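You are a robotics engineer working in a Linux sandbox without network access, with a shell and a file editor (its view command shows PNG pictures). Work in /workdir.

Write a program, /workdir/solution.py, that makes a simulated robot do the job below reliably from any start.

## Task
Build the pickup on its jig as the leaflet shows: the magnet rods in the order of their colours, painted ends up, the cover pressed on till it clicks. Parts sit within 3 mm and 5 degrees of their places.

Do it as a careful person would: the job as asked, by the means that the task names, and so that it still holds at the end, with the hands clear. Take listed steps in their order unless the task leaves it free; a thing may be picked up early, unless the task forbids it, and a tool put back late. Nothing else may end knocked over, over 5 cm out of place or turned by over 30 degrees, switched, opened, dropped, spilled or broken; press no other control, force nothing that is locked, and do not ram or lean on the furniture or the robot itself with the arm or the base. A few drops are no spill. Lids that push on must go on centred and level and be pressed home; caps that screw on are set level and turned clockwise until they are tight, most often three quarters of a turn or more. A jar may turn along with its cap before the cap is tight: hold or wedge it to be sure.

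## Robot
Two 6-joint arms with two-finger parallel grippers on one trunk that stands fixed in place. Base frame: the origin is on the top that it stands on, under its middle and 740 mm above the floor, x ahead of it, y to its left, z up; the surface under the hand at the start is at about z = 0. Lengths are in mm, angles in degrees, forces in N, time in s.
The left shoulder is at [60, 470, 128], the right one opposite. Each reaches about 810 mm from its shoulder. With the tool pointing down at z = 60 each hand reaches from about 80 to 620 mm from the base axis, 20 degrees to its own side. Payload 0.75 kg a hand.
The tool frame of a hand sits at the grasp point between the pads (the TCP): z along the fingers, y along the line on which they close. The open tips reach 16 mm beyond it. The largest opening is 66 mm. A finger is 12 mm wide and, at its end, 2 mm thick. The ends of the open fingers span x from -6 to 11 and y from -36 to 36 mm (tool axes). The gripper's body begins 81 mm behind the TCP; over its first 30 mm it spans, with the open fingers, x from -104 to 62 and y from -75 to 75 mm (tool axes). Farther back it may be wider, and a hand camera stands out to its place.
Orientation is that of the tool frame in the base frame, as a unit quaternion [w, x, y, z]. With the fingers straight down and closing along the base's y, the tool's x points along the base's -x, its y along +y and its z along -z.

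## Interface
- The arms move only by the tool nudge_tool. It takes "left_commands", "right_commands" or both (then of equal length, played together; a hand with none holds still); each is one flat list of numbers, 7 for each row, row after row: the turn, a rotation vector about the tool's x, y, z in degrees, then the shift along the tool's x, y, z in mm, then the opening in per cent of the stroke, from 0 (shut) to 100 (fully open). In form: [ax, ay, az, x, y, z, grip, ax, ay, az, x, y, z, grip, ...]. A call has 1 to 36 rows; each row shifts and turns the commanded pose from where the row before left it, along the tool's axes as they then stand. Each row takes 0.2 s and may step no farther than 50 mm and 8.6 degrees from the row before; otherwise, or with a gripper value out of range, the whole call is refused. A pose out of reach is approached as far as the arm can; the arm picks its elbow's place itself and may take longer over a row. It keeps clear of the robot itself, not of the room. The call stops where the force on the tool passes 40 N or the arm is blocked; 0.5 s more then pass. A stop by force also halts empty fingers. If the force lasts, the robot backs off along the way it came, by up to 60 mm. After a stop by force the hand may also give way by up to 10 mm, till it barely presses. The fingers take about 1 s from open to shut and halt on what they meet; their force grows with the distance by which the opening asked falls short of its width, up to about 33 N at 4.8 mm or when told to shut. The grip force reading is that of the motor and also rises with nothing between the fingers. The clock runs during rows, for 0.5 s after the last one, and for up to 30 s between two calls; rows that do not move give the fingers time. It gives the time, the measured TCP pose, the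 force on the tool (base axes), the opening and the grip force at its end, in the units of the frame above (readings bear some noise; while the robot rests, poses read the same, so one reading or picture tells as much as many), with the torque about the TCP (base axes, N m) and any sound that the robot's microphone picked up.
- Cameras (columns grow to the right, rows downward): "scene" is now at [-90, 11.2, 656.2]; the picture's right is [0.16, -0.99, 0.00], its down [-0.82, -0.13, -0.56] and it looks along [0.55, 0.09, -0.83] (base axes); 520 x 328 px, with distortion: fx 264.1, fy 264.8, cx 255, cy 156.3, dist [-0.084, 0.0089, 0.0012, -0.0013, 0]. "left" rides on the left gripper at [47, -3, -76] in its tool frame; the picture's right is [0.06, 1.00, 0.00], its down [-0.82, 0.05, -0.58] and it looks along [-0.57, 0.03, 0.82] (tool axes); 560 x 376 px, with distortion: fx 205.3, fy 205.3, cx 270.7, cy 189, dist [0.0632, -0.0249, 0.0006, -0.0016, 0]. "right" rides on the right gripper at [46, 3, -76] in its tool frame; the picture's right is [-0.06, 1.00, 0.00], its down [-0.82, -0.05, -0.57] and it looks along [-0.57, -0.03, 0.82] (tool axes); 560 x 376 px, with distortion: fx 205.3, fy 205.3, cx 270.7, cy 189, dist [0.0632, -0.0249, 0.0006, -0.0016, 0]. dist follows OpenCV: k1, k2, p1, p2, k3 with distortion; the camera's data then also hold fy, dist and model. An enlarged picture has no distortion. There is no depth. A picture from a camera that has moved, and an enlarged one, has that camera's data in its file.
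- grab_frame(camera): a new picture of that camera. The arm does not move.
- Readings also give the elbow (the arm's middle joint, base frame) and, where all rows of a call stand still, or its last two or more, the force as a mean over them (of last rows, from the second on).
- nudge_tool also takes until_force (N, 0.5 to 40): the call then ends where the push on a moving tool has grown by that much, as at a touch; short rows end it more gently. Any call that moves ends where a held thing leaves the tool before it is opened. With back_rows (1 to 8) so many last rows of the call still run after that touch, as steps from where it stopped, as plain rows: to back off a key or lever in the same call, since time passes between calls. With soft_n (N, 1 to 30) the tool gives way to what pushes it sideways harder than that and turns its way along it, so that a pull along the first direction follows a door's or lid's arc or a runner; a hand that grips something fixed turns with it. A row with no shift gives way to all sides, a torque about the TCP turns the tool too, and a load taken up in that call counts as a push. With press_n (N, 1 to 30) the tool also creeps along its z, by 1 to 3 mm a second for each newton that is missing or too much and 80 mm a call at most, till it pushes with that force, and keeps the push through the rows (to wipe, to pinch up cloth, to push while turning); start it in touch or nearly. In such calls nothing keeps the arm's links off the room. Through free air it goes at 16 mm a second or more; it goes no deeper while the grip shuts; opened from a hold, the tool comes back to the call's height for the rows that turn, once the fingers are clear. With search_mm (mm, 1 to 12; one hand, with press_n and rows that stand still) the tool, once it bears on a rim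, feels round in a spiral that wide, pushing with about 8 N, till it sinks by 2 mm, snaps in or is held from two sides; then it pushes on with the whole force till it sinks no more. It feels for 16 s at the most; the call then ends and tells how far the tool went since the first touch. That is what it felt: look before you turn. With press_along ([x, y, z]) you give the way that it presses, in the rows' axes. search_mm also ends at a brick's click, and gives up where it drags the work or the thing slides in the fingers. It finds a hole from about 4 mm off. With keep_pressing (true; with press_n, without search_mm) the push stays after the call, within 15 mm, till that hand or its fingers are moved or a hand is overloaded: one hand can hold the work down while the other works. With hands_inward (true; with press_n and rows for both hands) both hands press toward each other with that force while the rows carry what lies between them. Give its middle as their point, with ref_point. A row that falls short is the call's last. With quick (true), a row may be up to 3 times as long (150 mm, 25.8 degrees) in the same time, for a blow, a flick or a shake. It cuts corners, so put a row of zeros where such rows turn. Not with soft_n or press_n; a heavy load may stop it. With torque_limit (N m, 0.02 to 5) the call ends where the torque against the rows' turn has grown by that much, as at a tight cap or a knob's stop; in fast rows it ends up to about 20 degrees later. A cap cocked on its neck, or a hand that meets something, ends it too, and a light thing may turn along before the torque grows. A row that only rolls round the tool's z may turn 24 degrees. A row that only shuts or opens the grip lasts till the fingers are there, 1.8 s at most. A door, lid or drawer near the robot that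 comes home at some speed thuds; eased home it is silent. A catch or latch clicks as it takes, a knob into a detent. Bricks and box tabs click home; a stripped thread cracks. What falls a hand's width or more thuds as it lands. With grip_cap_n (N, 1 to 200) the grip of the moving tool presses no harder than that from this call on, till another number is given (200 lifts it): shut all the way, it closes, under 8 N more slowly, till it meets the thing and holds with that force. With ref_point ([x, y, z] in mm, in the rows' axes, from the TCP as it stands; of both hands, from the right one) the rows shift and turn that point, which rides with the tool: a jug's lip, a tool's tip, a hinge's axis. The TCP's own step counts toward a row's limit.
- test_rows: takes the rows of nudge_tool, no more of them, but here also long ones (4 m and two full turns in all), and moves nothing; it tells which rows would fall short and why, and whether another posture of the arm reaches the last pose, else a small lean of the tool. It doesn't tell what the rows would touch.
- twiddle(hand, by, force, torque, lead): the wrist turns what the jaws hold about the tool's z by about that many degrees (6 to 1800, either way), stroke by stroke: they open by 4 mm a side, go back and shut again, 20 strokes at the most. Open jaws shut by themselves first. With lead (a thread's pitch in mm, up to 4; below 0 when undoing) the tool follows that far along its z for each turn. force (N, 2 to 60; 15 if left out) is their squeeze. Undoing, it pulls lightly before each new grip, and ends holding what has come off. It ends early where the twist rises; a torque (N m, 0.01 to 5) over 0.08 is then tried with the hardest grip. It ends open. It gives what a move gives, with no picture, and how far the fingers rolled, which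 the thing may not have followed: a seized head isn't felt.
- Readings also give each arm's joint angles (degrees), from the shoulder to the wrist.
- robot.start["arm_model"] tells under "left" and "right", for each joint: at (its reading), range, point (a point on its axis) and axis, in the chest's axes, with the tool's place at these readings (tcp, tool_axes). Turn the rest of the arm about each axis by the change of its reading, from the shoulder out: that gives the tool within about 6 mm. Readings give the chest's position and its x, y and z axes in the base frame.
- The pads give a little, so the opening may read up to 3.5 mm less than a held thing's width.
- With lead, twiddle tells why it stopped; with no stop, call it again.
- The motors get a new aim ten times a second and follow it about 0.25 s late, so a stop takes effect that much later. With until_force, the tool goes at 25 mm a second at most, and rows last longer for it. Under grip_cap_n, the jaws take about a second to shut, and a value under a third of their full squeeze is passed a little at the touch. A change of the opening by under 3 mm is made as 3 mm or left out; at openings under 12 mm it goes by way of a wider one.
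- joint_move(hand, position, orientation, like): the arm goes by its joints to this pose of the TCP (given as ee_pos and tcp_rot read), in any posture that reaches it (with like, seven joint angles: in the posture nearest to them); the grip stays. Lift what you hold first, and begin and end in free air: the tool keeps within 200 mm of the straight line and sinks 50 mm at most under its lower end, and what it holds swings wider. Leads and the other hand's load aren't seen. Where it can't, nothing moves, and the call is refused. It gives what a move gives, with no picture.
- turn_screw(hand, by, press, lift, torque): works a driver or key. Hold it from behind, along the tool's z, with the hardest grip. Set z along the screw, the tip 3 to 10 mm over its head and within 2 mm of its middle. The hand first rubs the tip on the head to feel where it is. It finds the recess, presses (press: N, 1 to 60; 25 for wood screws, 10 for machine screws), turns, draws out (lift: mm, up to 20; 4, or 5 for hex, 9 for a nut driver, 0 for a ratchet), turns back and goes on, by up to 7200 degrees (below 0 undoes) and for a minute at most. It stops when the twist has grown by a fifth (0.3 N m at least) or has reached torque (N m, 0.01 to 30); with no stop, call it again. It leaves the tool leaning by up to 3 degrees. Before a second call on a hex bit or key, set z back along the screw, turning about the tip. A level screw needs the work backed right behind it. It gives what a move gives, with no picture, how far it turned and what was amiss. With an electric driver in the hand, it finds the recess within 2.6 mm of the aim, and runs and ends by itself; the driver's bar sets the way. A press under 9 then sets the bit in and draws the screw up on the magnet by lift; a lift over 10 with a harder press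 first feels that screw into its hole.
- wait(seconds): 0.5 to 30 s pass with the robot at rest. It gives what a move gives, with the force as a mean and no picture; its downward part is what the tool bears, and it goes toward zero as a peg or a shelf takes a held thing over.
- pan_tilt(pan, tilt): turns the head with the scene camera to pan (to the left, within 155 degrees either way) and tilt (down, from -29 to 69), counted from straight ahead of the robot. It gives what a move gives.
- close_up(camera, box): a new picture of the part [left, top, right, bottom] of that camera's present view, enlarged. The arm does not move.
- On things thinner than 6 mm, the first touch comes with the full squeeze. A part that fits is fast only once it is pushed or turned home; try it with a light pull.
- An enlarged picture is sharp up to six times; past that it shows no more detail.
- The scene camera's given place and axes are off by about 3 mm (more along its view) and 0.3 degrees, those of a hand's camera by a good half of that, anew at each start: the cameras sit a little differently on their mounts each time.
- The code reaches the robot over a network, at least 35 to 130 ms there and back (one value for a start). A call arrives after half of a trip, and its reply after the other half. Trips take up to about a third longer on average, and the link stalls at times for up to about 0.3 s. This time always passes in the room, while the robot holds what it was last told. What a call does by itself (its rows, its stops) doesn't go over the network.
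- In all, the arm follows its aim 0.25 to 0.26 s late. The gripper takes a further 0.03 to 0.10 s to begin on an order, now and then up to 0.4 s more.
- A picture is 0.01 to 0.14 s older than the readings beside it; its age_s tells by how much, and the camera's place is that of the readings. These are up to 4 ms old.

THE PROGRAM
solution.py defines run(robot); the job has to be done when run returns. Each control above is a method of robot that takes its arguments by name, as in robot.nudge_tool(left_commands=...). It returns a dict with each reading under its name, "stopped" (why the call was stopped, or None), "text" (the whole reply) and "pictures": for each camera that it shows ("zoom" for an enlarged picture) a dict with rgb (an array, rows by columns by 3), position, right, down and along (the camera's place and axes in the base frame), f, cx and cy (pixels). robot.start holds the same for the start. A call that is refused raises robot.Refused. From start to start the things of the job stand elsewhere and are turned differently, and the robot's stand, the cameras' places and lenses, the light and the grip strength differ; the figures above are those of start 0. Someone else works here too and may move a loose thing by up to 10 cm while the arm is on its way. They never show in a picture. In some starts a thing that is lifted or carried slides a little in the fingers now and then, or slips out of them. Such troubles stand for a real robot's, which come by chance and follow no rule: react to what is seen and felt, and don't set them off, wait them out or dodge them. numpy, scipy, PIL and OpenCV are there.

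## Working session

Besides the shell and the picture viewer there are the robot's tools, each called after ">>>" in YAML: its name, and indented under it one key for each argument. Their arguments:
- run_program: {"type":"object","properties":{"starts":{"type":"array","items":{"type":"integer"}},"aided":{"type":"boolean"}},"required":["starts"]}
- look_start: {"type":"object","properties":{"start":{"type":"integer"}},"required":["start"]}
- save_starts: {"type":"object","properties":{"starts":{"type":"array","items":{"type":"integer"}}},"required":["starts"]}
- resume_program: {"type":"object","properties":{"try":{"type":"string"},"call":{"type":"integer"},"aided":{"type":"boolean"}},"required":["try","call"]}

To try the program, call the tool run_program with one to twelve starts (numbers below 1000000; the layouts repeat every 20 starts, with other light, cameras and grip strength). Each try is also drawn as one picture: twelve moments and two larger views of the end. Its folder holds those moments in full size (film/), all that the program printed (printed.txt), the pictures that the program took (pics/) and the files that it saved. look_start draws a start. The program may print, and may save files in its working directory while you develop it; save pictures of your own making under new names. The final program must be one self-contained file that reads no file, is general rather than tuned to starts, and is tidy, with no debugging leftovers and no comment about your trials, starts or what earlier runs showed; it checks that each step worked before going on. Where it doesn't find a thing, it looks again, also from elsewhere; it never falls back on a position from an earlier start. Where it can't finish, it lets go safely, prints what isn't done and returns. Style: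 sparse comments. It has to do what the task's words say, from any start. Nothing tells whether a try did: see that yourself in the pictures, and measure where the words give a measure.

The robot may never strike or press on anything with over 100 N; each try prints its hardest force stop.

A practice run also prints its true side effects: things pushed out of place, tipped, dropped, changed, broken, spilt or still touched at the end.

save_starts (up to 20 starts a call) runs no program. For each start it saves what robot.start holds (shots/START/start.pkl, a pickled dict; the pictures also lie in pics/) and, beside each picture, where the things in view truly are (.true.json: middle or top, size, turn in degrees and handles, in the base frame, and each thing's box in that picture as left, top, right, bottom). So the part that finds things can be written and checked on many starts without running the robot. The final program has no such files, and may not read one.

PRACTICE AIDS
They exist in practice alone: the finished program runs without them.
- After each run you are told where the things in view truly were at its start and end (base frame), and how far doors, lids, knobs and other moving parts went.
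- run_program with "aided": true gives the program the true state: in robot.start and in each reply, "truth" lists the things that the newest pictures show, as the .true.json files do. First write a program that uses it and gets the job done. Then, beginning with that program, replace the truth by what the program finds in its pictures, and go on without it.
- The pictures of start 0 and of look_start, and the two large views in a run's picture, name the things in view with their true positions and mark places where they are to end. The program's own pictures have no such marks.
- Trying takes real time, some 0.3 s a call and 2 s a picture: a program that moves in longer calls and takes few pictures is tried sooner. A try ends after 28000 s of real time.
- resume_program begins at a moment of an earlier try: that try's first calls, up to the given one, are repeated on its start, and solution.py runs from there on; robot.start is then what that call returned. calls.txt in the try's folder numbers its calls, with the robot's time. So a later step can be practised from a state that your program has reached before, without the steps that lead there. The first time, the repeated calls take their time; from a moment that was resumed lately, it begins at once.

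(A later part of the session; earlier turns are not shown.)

```bash
cd /workdir && ls && wc -l src/*.py && cat mk.sh && cat src/a_geo.py src/b_arm.py
```

```text
aims.py
cal1.pkl
cal1.py
cal2.py
capfit.py
capfit2.py
col.py
dv.py
fing.py
fing2.py
fitjig.py
fitparts.py
fr1.py
fr2.py
fr3.py
fr4.py
good_017.py
hc.py
jl.py
jt.py
jt2.py
jt3.py
kin.py
kin_body.txt
lag.py
lib0.py
mk.sh
mont.py
pics
plt.py
rep.py
runs
shots
slip.py
solution.py
src
start0
sv0.py
sv1.py
vis0.py
vis1.py
   72 src/a_geo.py
  271 src/b_arm.py
  197 src/c_vis.py
   82 src/d_parts.py
   57 src/dev.py
  180 src/e_find.py
  363 src/f_job.py
   24 src/x_aided.py
  213 src/x_try1.py
 1459 total
#!/bin/sh
# mk.sh [extra dev files]: development build
cd /workdir; cat src/a_geo.py src/b_arm.py src/c_vis.py src/d_parts.py src/e_find.py src/f_job.py "$@" src/dev.py > solution.py; python3 -c "import solution" && python3 -m pyflakes solution.py 2>/dev/null | head
"""Builds a single-coil pickup on its jig: plate, bobbin, six magnet rods, cover."""
import itertools

import cv2
import numpy as np
from scipy.optimize import least_squares
from scipy.spatial.transform import Rotation


# ---------------------------------------------------------------- geometry (mm, degrees)

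def rot(v):
    return cv2.Rodrigues(np.radians(np.asarray(v, float)))[0]


def rotvec(R):
    return Rotation.from_matrix(R).as_rotvec(degrees=True)


def frame(R=np.eye(3), p=(0, 0, 0)):
    M = np.eye(4)
    M[:3, :3], M[:3, 3] = R, p
    return M


def shift(x=0., y=0., z=0.):
    return frame(p=(x, y, z))


def turn(x=0., y=0., z=0.):
    return frame(rot((x, y, z)))


def twist(v):
    return frame(rot(v[3:]), v[:3])


def untwist(M):
    return np.r_[M[:3, 3], rotvec(M[:3, :3])]


def inv(M):
    return frame(M[:3, :3].T, -M[:3, :3].T @ M[:3, 3])


def at(M, P):
    return np.asarray(P, float) @ M[:3, :3].T + M[:3, 3]


def norm(v):
    return np.linalg.norm(v, axis=-1)


def unit(v):
    return v / np.maximum(norm(v), 1e-9)[..., None]


def heading(M):
    return np.degrees(np.arctan2(M[1, 0], M[0, 0]))


def lean(M):
    return np.degrees(np.arccos(np.clip(M[2, 2], -1, 1)))


def level(M):
    return shift(*M[:3, 3]) @ turn(z=heading(M))


class Failed(Exception):
    pass


# ---------------------------------------------------------------- arms

JOINTS = [0, 1, 3, 4, 5, 6]                       # the third reading is no joint
FINGER = np.array([[18.3, 22.3, -31.6], [8.8, 1.7, 15.8], [8.8, 0, 15.8], [-1.2, 0, 15.8], [-26.8, 7, -56.6]])
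TIP = np.array([3.8, 0, 15.8])                    # middle of the fingertips in the tool frame
STROKE = 66.
LEAD = np.array([[-.3, -.3, -1.2, 0, -.2, -.3],    # aim less position of a joint that runs backward
                 [.3, -.3, -.05, .1, .1, .35]])    # and forward
STILL = np.array([.04, .04, .08, .02, .02, .1])   # smaller steps are not worth taking
SHOULDER = np.eye(6)[1]
CARRY = 85.                                       # height of the fingertips on their way
ELBOW_ROOM = 495.                                 # how far the elbows may stand out sideways


class Chain:
    def __init__(self, start, hand):
        model = start['arm_model'][hand]
        chest = frame(np.array(start['chest axes']).T, start['chest position'])
        self.zero = np.array(model['at'])[JOINTS]
        self.range = np.array(model['range'])[JOINTS]
        self.points = at(chest, np.array(model['point'])[JOINTS])
        self.axes = unit(np.array(model['axis'])[JOINTS] @ chest[:3, :3].T)
        self.tool = frame(rot(rotvec(chest[:3, :3] @ np.array(model['tool_axes']).T)), at(chest, model['tcp']))

    def walk(self, q):
        M, points, axes = np.eye(4), [], []
        for p, a, angle in zip(self.points, self.axes, q - self.zero):
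            points.append(at(M, p))
            axes.append(M[:3, :3] @ a)
            R = rot(a * angle)
            M = M @ frame(R, p - R @ p)
        return M @ self.tool, np.array(points), np.array(axes)

    def fk(self, q):
        return self.walk(q)[0]

    def jacobian(self, q, point=(0, 0, 0)):
        M, points, axes = self.walk(q)
        return M, np.vstack([np.radians(np.cross(axes, at(M, point) - points).T), axes.T])

    def ik(self, goal, q):
        for _ in range(30):
            M, J = self.jacobian(q)
            error = np.r_[goal[:3, 3] - M[:3, 3], rotvec(goal[:3, :3] @ M[:3, :3].T)]
            if np.abs(error).max() < 1e-3:
                return q
            step = np.linalg.lstsq(J, error, rcond=None)[0]
            q = q + step * min(1, 15 / np.abs(step).max())
        return None

    def posture(self, goal):
        """The elbow-up joint angles for a pose of the hand, or None."""
        q = np.array([self.zero[0], 10, 75, 0, 95, 0.])
        bearing = [np.angle(complex(*(M[:2, 3] - self.points[0, :2])), deg=True) for M in (self.fk(q), goal)]
        q[0] += (bearing[1] - bearing[0]) * self.axes[0, 2]
        M, _, axes = self.walk(q)
        q[5] += (heading(goal) - heading(M)) * np.sign(axes[5, 2])
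        q = self.ik(goal, q)
        if q is None:
            return None
        q[5] = (q[5] + 180) % 360 - 180
        return q if q[2] > 15 and ((q > self.range[:, 0] + 2) & (q < self.range[:, 1] - 2)).all() else None


def tool_reading(reply, hand):
    return frame(Rotation.from_quat(np.roll(reply[hand + '_tcp_rot'], -1)).as_matrix(), reply[hand + '_ee_pos'])


class Arm:
    """One arm. Poses given to it and by it are true ones; self.q and self.aim are in the motors' own terms."""

    def __init__(self, robot, hand):
        self.robot, self.hand = robot, hand
        self.side = 1 if hand == 'left' else -1
        self.chain = Chain(robot.start, hand)
        self.base = self.chain.points[0, :2]
        self.rest = shift(300, self.side * 330, 230) @ turn(z=180 - self.side * 30) @ turn(x=180)
        self.offset = np.zeros(6)
        self.lens = robot.start['pictures'][hand]
        self.mount = inv(tool_reading(robot.start, hand)) @ View(self.lens).cam
        self.learned = np.zeros((2, 6))
        self.opening = 100.
        self.jig = None                           # the jig as this arm's camera places it
        self.snapped = False
        self.read(robot.start)
        self.aim, self.adrift = self.q.copy(), True

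    def read(self, reply):
        joints = np.array(reply[self.hand + '_joint angles'])[JOINTS]
        precise = self.chain.ik(tool_reading(reply, self.hand), joints)
        self.q = joints if precise is None else precise
        self.gap = reply[self.hand + '_finger_gap']
        self.text, self.stopped = reply.get('text', ''), reply.get('stopped')
        self.snapped |= 'snap' in self.text or 'click' in self.text

    def pose(self):
        return self.chain.fk(self.q + self.offset)

    def strain(self, goal):
        """How awkward a pose is for the arm; infinite if it can't take it."""
        q = self.chain.posture(goal)
        if q is None or q[2] < 21 or np.abs(q - self.offset)[[3, 5]].max() > 172:
            return np.inf
        if self.side * self.chain.walk(q)[1][2, 1] > ELBOW_ROOM:
            return np.inf
        return (max(45 - q[2], 0) / 12) ** 2 + (max(abs(q[5]) - 150, 0) / 10) ** 2

    def hover(self, goal, height):
        """A pose that high over the goal, drawn in or out as far as the arm needs."""
        outward = unit(goal[:2, 3] - self.base)
        for distance in sorted(range(-90, 91, 5), key=abs):
            pose = shift(*outward * distance, height) @ goal
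            if self.strain(pose) < np.inf:
                return pose
        raise Failed(f'a pose is out of the {self.hand} arm\'s reach')

    def anchor(self, goal):
        """An absolute move in free air, after which the commanded pose is known exactly."""
        q = self.chain.posture(goal) - self.offset
        goal = self.chain.fk(q)
        self.read(self.robot.joint_move(
            hand=self.hand, position=goal[:3, 3].tolist(), like=np.insert(q, 2, 0).tolist(),
            orientation=np.roll(Rotation.from_matrix(goal[:3, :3]).as_quat(), 1).tolist()))
        self.aim, self.adrift = (self.q.copy(), True) if self.stopped else (q, False)

    def play(self, aims, **options):
        """Sends joint aims as rows; False if the arm was stopped on the way."""
        steps, previous = [], self.aim
        for q in aims:
            step = untwist(inv(self.chain.fk(previous)) @ self.chain.fk(q))
            count = int(max(norm(step[:3]) / 44, norm(step[3:]) / 7.8)) + 1
            steps += [previous + (q - previous) * (k + 1) / count for k in range(count)]
            previous = q
        for first in range(0, len(steps), 36):
            poses = [self.chain.fk(q) for q in [self.aim] + steps[first:first + 36]]
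            rows = [[*np.roll(untwist(inv(a) @ b), 3), self.opening] for a, b in zip(poses, poses[1:])]
            self.read(self.robot.nudge_tool(**{self.hand + '_commands': np.ravel(rows).tolist()}, **options))
            self.aim = steps[first:first + 36][-1]
            if self.stopped or 'out of reach' in self.text or 'press_n' in options:
                self.aim, self.adrift = self.q.copy(), True
                return False
        return True

    def lead(self, q):
        points = self.chain.walk(q)[1]
        lead = LEAD + self.learned
        lead[0, 1] -= norm(points[[2, 4], :2] - self.base) @ [.002, .0027]   # the shoulder's friction grows with its load
        return lead

    def follow(self, path, joints=range(6), rest=None, free=True):
        """Runs joints along a path with a lead for friction, then eases their motors so that nothing creeps."""
        start, used = self.q, np.isin(np.arange(6), joints)
        rest = self.aim if rest is None else rest
        aims, way, mark = [], np.zeros(6), start
        for q in path:
            moved = np.abs(q - mark) > STILL
            way, mark = np.where(moved, np.sign(q - mark), way), np.where(moved, q, mark)
            lead = self.lead(q)
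            aims.append(np.where(used, q + lead.mean(0) + way * (lead[1] - lead[0]) / 2, rest))
        done = self.play(aims + [aims[-1]] * 2 + [np.where(used, path[-1] + lead.mean(0), rest)])
        if done and free and not self.adrift:
            miss = np.clip(path[-1] - self.q, -.6, .6) * used * (np.abs(self.q - start) > 3 * STILL) * (way != 0)
            self.learned += np.where(way == np.array([[-1], [1]]), 1, .4) * miss * [.4, .5, .35, .2, .2, .4]
        return done

    def path_to(self, goal, step):
        start, end = self.q + self.offset, self.chain.posture(goal)
        if end is None:
            raise Failed(f'a pose is out of the {self.hand} arm\'s reach')
        origin = self.pose()[:3, 3]
        count = int(max(norm(goal[:3, 3] - origin) / step, np.abs(end - start).max() / 7)) + 1
        path = []
        for s in (np.arange(count) + 1) / count:
            seed = start + s * (end - start)
            pose = self.chain.fk(seed)
            point = origin + s * (goal[:3, 3] - origin)
            if norm((goal[:3, 3] - origin)[:2]) > 60:     # a swing round the shoulder keeps the elbow in
                point[:2] = pose[:2, 3]
            q = self.chain.ik(frame(pose[:3, :3], point), seed)
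            path.append((seed if q is None or q[2] < 20 else q) - self.offset)
        return path

    def move(self, goal, step=25., free=True):
        self.follow(self.path_to(goal, step), free=free)
        if self.stopped:
            raise Failed(f'the {self.hand} arm was stopped ({self.stopped})')

    def rise(self, height=CARRY, step=8.):
        """Lifts the fingertips to a height, straight up at first."""
        tool = self.pose()
        climb = height - at(tool, TIP)[2]
        if climb > 30:
            self.move(self.hover(tool, 18), step / 2, free=False)
        if climb > 3:
            self.move(self.hover(tool, climb), step * 1.5)
        if self.adrift:
            self.anchor(self.hover(tool, max(climb, 0)))

    def above(self, goal, point, height):
        """The pose from which the shoulder alone lowers a point of the tool by that height to the goal."""
        q = self.chain.posture(goal)
        if q is None:
            raise Failed(f'a pose is out of the {self.hand} arm\'s reach')
        return self.chain.fk(q + SHOULDER * height / self.chain.jacobian(q, point)[1][2, 1])

    def correction(self, goal, point):
        """Steps of shoulder and wrist that bring a point of the tool to its goal, and the sideways miss they mend."""
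        M, J = self.chain.jacobian(self.q + self.offset, point)
        error = np.r_[at(goal, point) - at(M, point), rotvec(goal[:3, :3] @ M[:3, :3].T)[2]]
        step = np.zeros(6)
        step[[1, 3, 4, 5]] = np.linalg.solve(J[np.ix_([0, 1, 2, 5], [1, 3, 4, 5])], error)
        return step, J[:2, 3:] @ step[3:], J[2, 1]

    def trim(self, goal, point, height, within, yaw_within):
        """Brings a point of the tool over its goal with the wrist, which has the least friction."""
        for _ in range(4):
            step, miss, rate = self.correction(goal, point)
            off = abs(step[1] * rate + height)
            trace('trim', miss, -step[1] * rate, step[5])
            if norm(miss) < within and off < max(1., .4 * height) and abs(step[5]) < yaw_within:
                return
            if norm(miss) > 3.5:
                self.move(self.above(goal, point, height), 8)
                continue
            rest = self.aim + .7 * step * [0, 0, 0, 1, 1, 0]
            joints = [1] * int(off > max(.8, .35 * height)) + [5] * int(abs(step[5]) > .6 * yaw_within)
            if joints:
                self.follow([self.q + step + SHOULDER * height / rate], joints, rest)
            else:
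                self.play([rest])

    def lower(self, goal, point, beyond):
        """Lowers a point of the tool to its goal and beyond, as far as what it meets lets it."""
        step, _, rate = self.correction(goal, point)
        drop = step[1] - beyond / rate
        count = int(abs(drop * rate) / 1.5) + 1
        self.follow([self.q + SHOULDER * drop * (k + 1) / count for k in range(count)], [1], free=False)

    def relax(self):
        self.play([self.q + self.lead(self.q).mean(0)] * 2)

    def press(self, force, rows):
        self.play([self.aim] * rows, press_n=force, press_along=(-self.pose()[2, :3]).tolist())

    def grip(self, width, **options):
        self.opening = float(np.clip(width / STROKE * 100, 0, 100))
        self.play([self.aim] * 3, **options)

    def look(self, points, margin):
        """A close-up round some points."""
        box = zoom_box(self.lens, at(inv(self.pose() @ self.mount), points), margin)
        view = View(self.robot.close_up(camera=self.hand, box=box)['pictures']['zoom'])
        view.tool = self.pose()
        view.cam = view.tool @ self.mount
        view.hide_fingers(view.tool, self.gap)
        return view


def zoom_box(lens, points, margin):
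    """The box of a camera's picture that holds points given in its own axes, with a margin in mm."""
    size = np.array(lens['rgb'].shape[1::-1], float)
    points = np.atleast_2d(points)
    depth = np.maximum(points[:, 2:], 20.)
    uv = np.clip(points[:, :2] / depth, -2, 2) * lens['f'] + [lens['cx'], lens['cy']]
    pad = margin * lens['f'] / depth
    low, high = np.clip((uv - pad).min(0), 0, size), np.clip((uv + pad).max(0), 0, size)
    half = size / 2 * max(((high - low) / size).max(), 1 / 6)
    middle = np.clip((low + high) / 2, half, size - half)
    return np.r_[middle - half, middle + half].tolist()
```

```bash
cd /workdir && cat src/c_vis.py src/d_parts.py
```

```text
# ---------------------------------------------------------------- edge models

def outline(length, width, radius, counts=(24, 6, 4), centre=(0, 0)):
    points, normals = [], []
    for side in (1, -1):
        for t in (np.arange(counts[0]) + .5) / counts[0] * 2 - 1:
            points.append([t * (length / 2 - radius - .5), side * width / 2])
            normals.append([0, side])
        for t in (np.arange(counts[1]) + .5) / max(counts[1], 1) * 2 - 1:
            points.append([side * length / 2, t * max(width / 2 - radius - .5, .3)])
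            normals.append([side, 0])
    for d in arc(0, 0, 1, 4 * counts[2])[1]:
        points.append(np.sign(d) * [length / 2 - radius, width / 2 - radius] + radius * d)
        normals.append(d)
    return np.array(points) + centre, np.array(normals, float)


def arc(x, y, radius, count=16, start=0., end=360.):
    a = np.radians(start + (np.arange(count) + .5) / max(count, 1) * (end - start))
    normals = np.c_[np.cos(a), np.sin(a)]
    return normals * radius + [x, y], normals


def rim(curve, profile, hole=False, polarity=0):
    """Edge samples of a plane curve swept along a profile of (offset, z); the outermost one in the picture counts."""
    points, normals = curve
    count = len(points)
    profile = (list(profile) + [profile[-1]] * 4)[:4]
    out = np.c_[normals, np.zeros(count)]
    return dict(P=np.stack([np.c_[points + normals * o, np.full(count, z)] for o, z in profile], 1), N=out,
                T=np.cross([0, 0, 1], out), side=np.full(count, -1 if hole else 1), pol=np.full(count, polarity))


def line(a, b, count, out, polarity=0):
    a, b = np.array(a, float), np.array(b, float)
    points = a + (b - a) * ((np.arange(count) + .5) / count)[:, None]
    return dict(P=np.repeat(points[:, None], 4, 1), N=np.tile(np.array(out, float), (count, 1)),
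                T=np.tile(unit(b - a), (count, 1)), side=np.ones(count), pol=np.full(count, polarity))


def join(*models):
    return {key: np.concatenate([m[key] for m in models]) for key in models[0]}


def moved(model, M):
    return dict(model, P=at(M, model['P']), N=model['N'] @ M[:3, :3].T, T=model['T'] @ M[:3, :3].T)


def finger_corners(gap, side):
    return (FINGER + [0, gap / 2, 0]) * [1, side, 1]


def finger_model(gap):
    edges = []
    for side in (1, -1):
        outer, edge, front, back, heel = finger_corners(gap, side)
        edges += [line(front + .1 * (back - front), back - .1 * (back - front), 10, (0, -side, 0), 1),
                  line(back + .03 * (heel - back), back + .5 * (heel - back), 14, (0, -side, 0), 1),
                  line(edge + .03 * (outer - edge), edge + .5 * (outer - edge), 14, (1, 0, 0), 1)]
    return join(*edges)


# ---------------------------------------------------------------- pictures

class View:
    """An undistorted picture with its camera's pose and the regions that the fingers hide."""

    def __init__(self, picture):
        self.rgb, self.f = picture['rgb'], picture['f']
        self.centre = np.array([picture['cx'], picture['cy']])
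        if picture.get('dist') is not None:
            lens = np.array([[self.f, 0, picture['cx']], [0, picture['fy'], picture['cy']], [0, 0, 1]])
            square = lens.copy()
            square[1, 1] = self.f
            self.rgb = cv2.undistort(self.rgb, lens, np.array(picture['dist'], float), None, square)
        U, _, V = np.linalg.svd(np.array([picture[k] for k in ('right', 'down', 'along')], float).T)
        self.cam = frame(U @ V, picture['position'])
        self.img = cv2.GaussianBlur(self.rgb.astype(np.float32), (0, 0), .7)
        self.size = np.array(self.rgb.shape[1::-1])
        self.hidden = np.zeros(self.rgb.shape[:2], np.uint8)
        self.blocks = []

    def project(self, P):
        Q = at(inv(self.cam), P)
        return Q[..., :2] / np.maximum(Q[..., 2:], 1.) * self.f + self.centre

    def ray(self, uv):
        d = (np.asarray(uv, float) - self.centre) / self.f
        return np.concatenate([d, np.ones(d.shape[:-1] + (1,))], -1) @ self.cam[:3, :3].T

    def on_plane(self, uv, z):
        d = self.ray(uv)
        return self.cam[:3, 3] + d * (z - self.cam[2, 3]) / np.minimum(d[..., 2:], -1e-3)

    def scale(self, P):
        return self.f / np.maximum(at(inv(self.cam), P)[..., 2], 1.)

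    def sample(self, uv, img=None):
        uv = uv.astype(np.float32)
        return cv2.remap(self.img if img is None else img, uv[..., 0], uv[..., 1], cv2.INTER_CUBIC,
                         borderMode=cv2.BORDER_REPLICATE)

    def hide_fingers(self, tool, gap):
        for side in (1, -1):
            uv = self.project(at(tool, finger_corners(gap, side)))
            far = [uv[4] + 20 * (uv[4] - uv[3]), uv[0] + 20 * (uv[0] - uv[1])]
            cv2.fillPoly(self.hidden, [np.vstack([uv, far]).round().astype(np.int32)], 1)
        self.hidden = cv2.dilate(self.hidden, np.ones((7, 7), np.uint8))

    def shows(self, uv):
        ij = np.clip(uv, 0, self.size - 1).astype(int)
        return ((uv > 3) & (uv < self.size - 4)).all(-1) & (self.hidden[ij[..., 1], ij[..., 0]] == 0)

    def blocked(self, P, blocks):
        """Which points lie behind one of the boxes (pose, low corner, high corner)."""
        behind = np.zeros(len(P), bool)
        for M, low, high in blocks:
            eye = at(inv(M), self.cam[:3, 3])
            d = at(inv(M), P) - eye + 1e-9
            t = np.sort([(np.array(low) - eye) / d, (np.array(high) - eye) / d], axis=0)
            enter, leave = t[0].max(1), t[1].min(1)
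            behind |= (enter < leave) & (enter > 0) & (enter < .99)
        return behind

    def layout(self, model, M, own=()):
        """Where the model's edges should lie: model points, pixels, normals, visibility."""
        P = at(M, model['P'])
        uv = self.project(P)
        along = self.project(P[:, 0] + .1 * model['T'] @ M[:3, :3].T) - uv[:, 0]
        out = self.project(P[:, 0] + .1 * model['N'] @ M[:3, :3].T) - uv[:, 0]
        n = unit(np.c_[along[:, 1], -along[:, 0]])
        n *= np.where((n * out).sum(1) < 0, -1, 1)[:, None]
        pick = np.arange(len(n)), np.argmax((uv * n[:, None]).sum(2) * model['side'][:, None], 1)
        seen = self.shows(uv[pick]) & ~self.blocked(P[pick], self.blocks + [(M, *box) for box in own])
        return model['P'][pick], uv[pick], n, seen

    def edges(self, uv, n, polarity, reach):
        """Distance along each normal to the most likely edge."""
        s = np.arange(-reach - 1, reach + 1.01, .5)
        profile = self.sample(uv[:, None] + s[None, :, None] * n[:, None])
        step, s = profile[:, 2:] - profile[:, :-2], s[1:-1]
        power = np.where(polarity[:, None] * step.sum(2) < 0, 0, norm(step))
        k = np.clip(np.argmax(power * np.exp(-.5 * (s / reach) ** 2), 1), 1, len(s) - 2)
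        a, b, c = (power[np.arange(len(k)), k + d] for d in (-1, 0, 1))
        found = (b >= a) & (b >= c) & (b > 2.5)
        return np.where(found, s[k] + .25 * (a - c) / np.minimum(a - 2 * b + c, -1e-6), 0), found


def fit(view, model, M, sigma, own=(), reaches=(8, 6, 4, 3, 2, 2), prior=None):
    """Moves the pose till the model's edges lie on the picture's; gives the share of edges that agree."""
    prior = M if prior is None else prior
    stiffness = 1 / np.array(sigma, float) ** 2
    for reach in reaches:
        P, uv, n, seen = view.layout(model, M, own)
        d, found = view.edges(uv, n, model['pol'], reach)
        use = seen & found
        P, target, n = P[use], (uv + d[:, None] * n)[use], n[use]
        for _ in range(4):
            C = inv(view.cam) @ M
            Q = at(C, P)
            r = ((target - view.project(at(M, P))) * n).sum(1)
            g = np.c_[n, -(n * Q[:, :2]).sum(1) / Q[:, 2]] * (view.f / Q[:, 2:]) @ C[:3, :3]
            J = np.c_[g, np.radians(np.cross(P, g))]
            w = 1 / (1 + (r / max(.5, reach / 4)) ** 2) ** 2
            M = M @ twist(np.linalg.solve(J.T @ (J * w[:, None]) + np.diag(stiffness),
                                          J.T @ (w * r) + stiffness * untwist(inv(M) @ prior)))
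    return M, (np.abs(r) < 1).sum() / max(seen.sum(), .2 * len(seen))


def slide(view, model, poses, radius, own=(), step=3):
    """Slides each candidate pose across the picture to where the edge directions match best; the best come first."""
    small = cv2.GaussianBlur(view.img, (0, 0), step * .5)[::step, ::step]
    gx, gy = (cv2.Sobel(small, cv2.CV_32F, *d, scale=.125) for d in ((1, 0), (0, 1)))
    energy = ((gx * gx + gy * gy).sum(2) + 25) * (1 + 99. * view.hidden[::step, ::step])
    r = max(int(radius / step), 1)
    a, b = (np.pad(cv2.GaussianBlur(x.sum(2) / energy, (0, 0), .8), 2 * r + 1) for x in (gx * gx - gy * gy, 2 * gx * gy))
    found = []
    for M in poses:
        _, uv, n, seen = view.layout(model, M, own)
        score = np.zeros((2 * r + 1, 2 * r + 1))
        for (i, j), (nx, ny) in zip((uv[seen] / step).round().astype(int) + r + 1, n[seen]):
            window = np.s_[j:j + 2 * r + 1, i:i + 2 * r + 1]
            score += (nx * nx - ny * ny) * a[window] + 2 * nx * ny * b[window]
        j, i = np.unravel_index(score.argmax(), score.shape)
        offset = view.cam[:3, :2] @ [i - r, j - r] * step / view.scale(M[:3, 3])
        found.append((score[j, i], shift(*offset) @ M))
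    return [M for _, M in sorted(found, key=lambda pair: -pair[0])]


def locate(view, model, M, sigma, radius, own=(), guesses=24, reaches=(6, 4, 3, 2, 2), step=3):
    """Searches round a pose that is known to about sigma, and to a radius in mm across the picture."""
    ray = unit(at(inv(M), view.cam[:3, 3]))
    scatter = np.random.default_rng(0).uniform(-1, 1, (guesses, 4)) * np.r_[sigma[2], sigma[3:]]
    poses = [M] + [M @ twist(np.r_[ray * s[0], s[1:]]) for s in scatter]
    starts = slide(view, model, poses, radius * view.scale(M[:3, 3]), own, step)[:4]
    return max((fit(view, model, start, sigma, own, reaches, M) for start in starts), key=lambda pair: pair[1])


# ---------------------------------------------------------------- the parts
# Own axes: x along the length, the tab and the red stripe at -y, z up from the underside.
# The jig's z counts from the top of its bar; a rod's from its unpainted end.

BOARD, BAR = 9., 35.                              # heights over the table
PINS, PIN_TOP = (-39., 39.), 8.4
HOLES = (np.arange(6) - 2.5) * 10.4
WOOD = np.array([145., 122., 96.])                # mean colour of the table and the board in neutral light


class Part:
    def __init__(self, name, edges, low, high, own=(), seat=0., hold=0., width=0.):
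        self.name, self.edges, self.low, self.high, self.own = name, edges, np.array(low), np.array(high), own
        self.seat, self.hold, self.width = seat, hold, width
        self.corners = np.array([[x, y, z] for x in (low[0], high[0]) for y in (low[1], high[1]) for z in (low[2], high[2])])


class Rod(Part):
    def __init__(self, colour, length):
        cap = join(rim(arc(0, 0, 2.5, 32), [(-.5, length), (0, length - .5), (0, length - 4)]),
                   rim(arc(0, 0, 2, 12, -90, 90), [(0, length)]))
        super().__init__(colour + ' rod', cap, (-2.5, -2.5, 0), (2.5, 2.5, length), seat=2., hold=length - 10.5, width=5.)
        self.colour, self.length = colour, length
        self.foot = rim(arc(0, 0, 2.5, 12, -70, 70), [(-.5, 0), (0, .5)])


JIG = Part('jig', join(
    rim(outline(123.7, 80, 3, (24, 16, 0)), [(-1.7, -12), (-.5, -12.5), (0, -13.7)]),
    rim(outline(60.2, 6.1, 0, (20, 6, 0), (0, -33)), [(0, -11.9)]),
    rim(outline(93.3, 17.5, 1, (16, 8, 0)), [(0, -.15)]),
    *[rim(arc(x, 0, 1.4, 10), [(0, .3), (0, PIN_TOP - 2.5), (-1, PIN_TOP)]) for x in PINS]), (-62, -40, -14), (62, 40, 0))
PLATE = Part('plate', join(
    rim(outline(88, 20, 5), [(-.3, 2), (0, 1.7), (0, .3), (-.3, 0)]),
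    *[rim(arc(x, 0, 2.1), [(.2, 2), (0, 1.8), (0, .2), (.2, 0)], True) for x in PINS]),
    (-44, -10, 0), (44, 10, 2), hold=-4., width=20.)
BOBBIN = Part('bobbin', join(
    rim(outline(88, 20, 5), [(0, 2), (0, 0)]),
    rim(outline(66, 14.4, 5.5), [(0, 15)]),
    rim(arc(0, 14.6, 35.6, 24, 240, 300), [(0, 2), (0, 0)]),
    *[rim(arc(x, 0, 1.9), [(0, 2), (0, 0)], True) for x in PINS],
    *[rim(arc(x, 0, 2.8), [(0, 15), (0, 13.5)], True, 1) for x in HOLES],
    *[rim(arc(x, -16.1, 2), [(0, 2.3)], polarity=-1) for x in (-6, 6)]), (-44, -21, 0), (44, 10, 15),
    [((-33, -7.6, 2.5), (33, 7.6, 13)), ((-24, -12, -1), (24, -9, 3.2))], seat=2., hold=5., width=14.4)
COVER = Part('cover', join(
    rim(outline(71, 19, 7.5), [(-.3, 14), (0, 13.7), (0, 0)]),
    *[rim(arc(x, 0, 3.1), [(0, 13.9), (0, 13)], True, 1) for x in HOLES]),
    (-35.5, -9.5, 0), (35.5, 9.5, 14), seat=4., hold=4., width=19.)
RODS = {colour: Rod(colour, length) for colour, length in (('red', 18.), ('yellow', 19.5), ('blue', 21.))}


class Thing:
    def __init__(self, part, pose):
        self.part, self.pose = part, pose

    def top(self):
        """Points along the upper edge of its box."""
        low, high = self.part.low, self.part.high
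        points = outline(*(high - low)[:2], 2, (12, 4, 1), (low + high)[:2] / 2)[0]
        return at(self.pose, np.c_[points, np.full(len(points), high[2])])


def grasp(height, tilt, roll=0., x=0.):
    """The tool's pose in a part's axes: fingertips at that height, the hand leaning to +x by tilt."""
    return shift(x, 0, height) @ turn(x=roll) @ turn(y=tilt) @ turn(x=180) @ shift(*-TIP)


def finger_room(tool, gap, points):
    """The least distance of some points from the fingers and the space between them."""
    x, y, z = at(inv(tool), points).T
    up = TIP[2] - z
    return np.max([-1.2 - .354 * up - x, x - 8.8 - .2 * up, np.abs(y) - gap / 2 - 1.7 - .435 * up, -up], 0).min()


def body_room(tool, leaflet):
    """The least distance of the gripper's body from the table, the leaflet and the head's post."""
    hull = at(tool, [[x, y, -81] for x, y in ((-104, -25), (-104, 25), (-30, -75), (-30, 75), (30, -75), (30, 75))]
              + [[64, y, -64] for y in (-25, 25)])
    post = at(inv(tool), [[-.14 * z, 0, z] for z in range(60, 260, 20)])
    beside = norm(np.maximum(np.abs(post - [-21, 0, -130]) - [83, 75, 50], 0)).min() - 20
    return min(hull[:, 2].min() - BOARD, (leaflet + .68 * hull[:, 2] - hull[:, 0]).min(), beside)
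```

```bash
cd /workdir && cat src/e_find.py
```

```text
# ---------------------------------------------------------------- finding things

def hsv(rgb):
    return np.moveaxis(cv2.cvtColor(np.asarray(rgb, np.float32), cv2.COLOR_RGB2HSV), -1, 0)


def tinted(rgb, middle, spread, least):
    hue, saturation, value = hsv(rgb)
    return (np.abs((hue - middle + 180) % 360 - 180) < spread) & (saturation > least) & (value > 12)


def paint(rgb, colour):
    """How strongly pixels have a rod's colour; paint lies above 1."""
    weights = dict(red=(2.5, -4.25, 1.75), yellow=(0, 2.75, -2.75), blue=(0, -5, 5))[colour]
    return rgb @ np.array(weights) / (rgb.max(-1) + 6)


def blobs(mask, close=1, trim=1):
    """The pixels (column, row) of each patch of a mask, the largest first."""
    mask = mask.astype(np.uint8)
    for operation, size in ((cv2.MORPH_CLOSE, close), (cv2.MORPH_OPEN, trim)):
        mask = cv2.morphologyEx(mask, operation, cv2.getStructuringElement(cv2.MORPH_ELLIPSE, (size, size)))
    count, labels = cv2.connectedComponents(mask)
    rows, columns = np.nonzero(labels)
    pixels, labels = np.c_[columns, rows].astype(float), labels[rows, columns]
    return sorted((pixels[labels == k] for k in range(1, count)), key=len, reverse=True)


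def colour_row(rgb):
    """The colours of six dots in an even row from left to right, and the row's middle; or None."""
    dots = [(b.mean(0), colour) for colour in RODS for b in blobs(paint(rgb, colour) > .9)
            if 3 < len(b) and np.ptp(b, axis=0).max() < min(24, 2 + 2 * np.ptp(b, axis=0).min())]
    places, rows = np.array([dot[0] for dot in dots]), []
    for a, b in itertools.permutations(places, 2):
        if b[0] - a[0] > max(30, 8 * abs(b[1] - a[1])):
            misses = norm(np.linspace(a, b, 6)[:, None] - places) / norm(b - a)
            colours = [dots[k][1] for k in misses.argmin(1)]
            if misses.min(1).max() < .025 and all(colours.count(colour) == 2 for colour in RODS):
                rows.append((norm(b - a), colours, (a + b) / 2))
    return max(rows, key=lambda row: row[0])[1:] if rows else None


class Survey:
    """The table as the head's camera sees it, laid out as a plan with one pixel a millimetre."""
    FAR, HEIGHT = 530, 20.

    def __init__(self, robot, seated, tilt=56, half_width=350):
        robot.pan_tilt(pan=0, tilt=tilt)
        self.robot, self.lens = robot, robot.grab_frame(camera='scene')['pictures']['scene']
        self.cam, self.half_width = View(self.lens).cam, half_width
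        x, y = np.meshgrid(self.FAR - np.arange(self.FAR + 30.), half_width - np.arange(2. * half_width), indexing='ij')
        grid = np.stack([x, y, np.full(x.shape, self.HEIGHT)], -1)
        plan = np.zeros(grid.shape, np.float32)
        for rows, columns in itertools.product(*(np.array_split(np.arange(n), 3) for n in x.shape)):
            tile = np.ix_(rows, columns)
            view = self.look(grid[tile][[0, 0, -1, -1], [0, -1, 0, -1]], 8)
            plan[tile] = view.sample(view.project(grid[tile]))
        self.gain = WOOD / np.exp(np.log(np.maximum(plan[(x < 400) & (x > 0) & (np.abs(y) < 350)], 8)).mean(0))
        self.plan = np.maximum(plan * self.gain, 0).astype(np.float32)
        _, saturation, value = hsv(self.plan)
        self.white = (saturation < .25) & (value > 165)
        paper = self.white.sum(1) > 300
        if not paper.any():
            raise Failed('the leaflet is not to be seen')
        foot = np.nonzero(paper)[0].max()
        self.leaflet = self.place([np.nonzero(self.white[foot - 2])[0].mean(), foot], 0)
        self.free = (x < x[foot, 0] - 3) & (np.hypot(np.maximum(x - 8, 0), y) > 60)
        self.value, self.seated = value, seated
        self.jig = self.find_jig()
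        board = blobs((value < 160) & self.free, 1, 41)[0].astype(np.float32)
        self.board = np.float32([self.place(corner, BOARD)[:2] for corner in cv2.boxPoints(cv2.minAreaRect(board))])

    def look(self, points, margin):
        box = zoom_box(self.lens, at(inv(self.cam), points), margin)
        return View(self.robot.close_up(camera='scene', box=box)['pictures']['zoom'])

    def place(self, pixel, z):
        """The point at that height which a pixel of the plan shows."""
        eye, point = self.cam[:3, 3], [self.FAR, self.half_width, self.HEIGHT] - np.asarray(pixel) @ [[0, 1, 0], [1, 0, 0]]
        return eye + (point - eye) * (z - eye[2]) / (self.HEIGHT - eye[2])

    def floor(self, pixel, height):
        """The height of what bears the thing that a pixel shows at some height above its foot."""
        top = max([0] + [t.pose[2, 3] + t.part.high[2] for t in self.seated if not isinstance(t.part, Rod)])
        for z, half in ((BAR + top, (33, 7) if top > 2 else (46, 9)), (BAR - 12, JIG.high[:2])):
            if (np.abs(at(inv(self.jig), self.place(pixel, z + height))[:2]) < half).all():
                return z
        return BOARD * (cv2.pointPolygonTest(self.board, self.place(pixel, BOARD + height)[:2].tolist(), True) > 3)

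    def order(self):
        """The colours of the rods, as the leaflet's view from above gives them."""
        for y in (-125, 0, 125):
            row = colour_row(self.look(self.leaflet + [[x, y, 1.38 * x] for x in (0, 85)], 30).img * self.gain)
            if row:
                return row[0]
        raise Failed('the leaflet can\'t be read')

    def lay(self, pixels, z):
        """The level pose at that height in the middle of a patch, with x along its length."""
        middle, size, angle = cv2.minAreaRect(pixels.astype(np.float32))
        return shift(*self.place(middle, z)) @ turn(z=-90 - angle + 90 * (size[1] > size[0]))

    def find_jig(self):
        for pixels in [b for b in blobs(tinted(self.plan, 215, 40, .04) & self.free, 9, 7) if 3500 < len(b) < 13000][:1]:
            M = shift(z=19) @ self.lay(pixels, BAR - 19)
            red = at(inv(M), self.place(np.argwhere((paint(self.plan, 'red') > 1) & (self.value > 105))[:, ::-1], BAR - 12))
            sides = [((np.abs(red[:, 0]) < 32) & (np.abs(red[:, 1] - y) < 7)).sum() for y in (-33, 33)]
            if max(sides) > 50:
                return M @ turn(z=180 * np.argmax(sides))
        raise Failed('the jig is not to be seen')

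    def fit(self, part, pixels, z, tilts):
        """The best of some poses of a part that shows in a patch, and its quality."""
        middle = (part.low + part.high) / 2
        poses = [self.lay(pixels, z + middle[2]) @ turn(z=yaw) @ turn(x=roll) @ turn(y=pitch) @ shift(*-middle)
                 for yaw in (0, 180)[:1 + (part is BOBBIN)] for roll, pitch in tilts]
        view = self.look(at(poses[0], part.corners), 12)
        starts = slide(view, part.edges, poses, 8 * view.scale(poses[0][:3, 3]), part.own, 1)[:6]
        sigma = (6, 6, 6, 6, 6, 6) if len(tilts) > 1 else (6, 6, 6, .1, .1, 6)
        M, quality = max((fit(view, part.edges, start, sigma, part.own, (4, 3, 2, 2, 2)) for start in starts), key=lambda pair: pair[1])
        trace('survey', view, part, poses[0], M, quality)
        return shift(*view.on_plane(view.project(at(M, middle)), z + middle[2]) - at(M, middle)) @ M, quality

    def parts(self, part):
        mask = {PLATE: tinted(self.plan, 21, 6, .57) & (self.value > 85), BOBBIN: self.value < 66, COVER: self.white}[part]
        found = []
        for pixels in [b for b in blobs(mask & self.free, 7, 7) if 450 < len(b) < 4500][:3]:
            z = self.floor(pixels.mean(0), part.high[2] / 2)
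            found.append(self.fit(part, pixels, z + 9 * (part is PLATE), [(0, 0)]))
            if found[-1][1] < .5:
                M, quality = self.fit(part, pixels, z + 3, list(itertools.product(range(-45, 46, 15), (-15, 0, 15))))
                found.append((M, quality - .1))
        return [Thing(part, M) for M, quality in sorted(found, key=lambda pair: -pair[1])[:1] if quality > .3]

    def rods(self, rod):
        found = []
        for pixels in blobs((paint(self.plan, rod.colour) > 1) & (self.value > 105) & self.free):
            seated = [at(self.jig @ t.pose, [0, 0, rod.length - 1.5]) for t in self.seated if t.part is rod]
            if any(norm(self.place(pixels.mean(0), cap[2]) - cap) < 5 for cap in seated):
                continue
            if 7 < len(pixels) < 90 and np.ptp(pixels, axis=0).max() < 13:
                z = self.floor(pixels.mean(0), rod.length - 1.5)
                found.append(Thing(rod, shift(*self.place(pixels.mean(0), z + rod.length - 1.5)[:2], z)))
        return found


def find_cap(view, rod, M, radius):
    """The pose of the standing rod of that colour that is nearest to M, or None."""
    cap = at(M, [0, 0, rod.length - 1.7])
    caps = [b for b in blobs((paint(view.img, rod.colour) > 1) & (view.hidden == 0), 5, 5) if 8 < len(b) / view.scale(cap) ** 2 < 50]
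    places = [p for p in (view.on_plane(b.mean(0), cap[2]) - cap for b in caps) if norm(p) < radius + 3]
    return shift(*min(places, key=norm)) @ M if places else None


def find_held_cap(view, rod, M):
    """Slides a held rod's pose along the slit between the fingers to where its paint begins."""
    def score(pose):
        paints = [paint(view.sample(view.project(at(pose, [[[x, y, rod.length - z] for y in (-1, 0, 1) for x, z in places]]))), rod.colour)
                  for places in ([(2.4, 3.4), (2.4, 2.4), (2.4, 1.4), (.5, 0)], [(2.4, 4.7), (2.4, 5.7), (2.4, 6.7)])]
        return np.clip(paints[0], .3, 1.3).mean() - np.clip(paints[1], .3, 1.3).mean()

    across = unit(np.cross(view.tool[:3, 1], at(M, [0, 0, rod.length]) - view.cam[:3, 3]))
    best = max(np.arange(-8, 8.1, .2), key=lambda s: score(shift(*across * s) @ M) - .02 * abs(s))
    return shift(*across * best) @ M, score(shift(*across * best) @ M)


def find_foot(view, rod, M):
    """Turns a held rod's pose about its cap till the foot's edge fits too."""
    def contrast(pose):
        _, uv, n, _ = view.layout(rod.foot, pose)
        return norm((view.sample((uv + n)[None]) - view.sample((uv - n)[None]))[0].mean(0))

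    top = shift(z=rod.length - 1)
    angles = np.arange(-8, 8.1, .2)
    poses = [M @ top @ turn(y=a) @ inv(top) for a in angles]
    scores = np.array([contrast(pose) for pose in poses]) * np.exp(-.5 * (angles / 8) ** 2)
    trace('foot', angles[scores.argmax()], scores.max(), np.median(scores))
    return poses[scores.argmax()] if scores.max() > 5 else M
```

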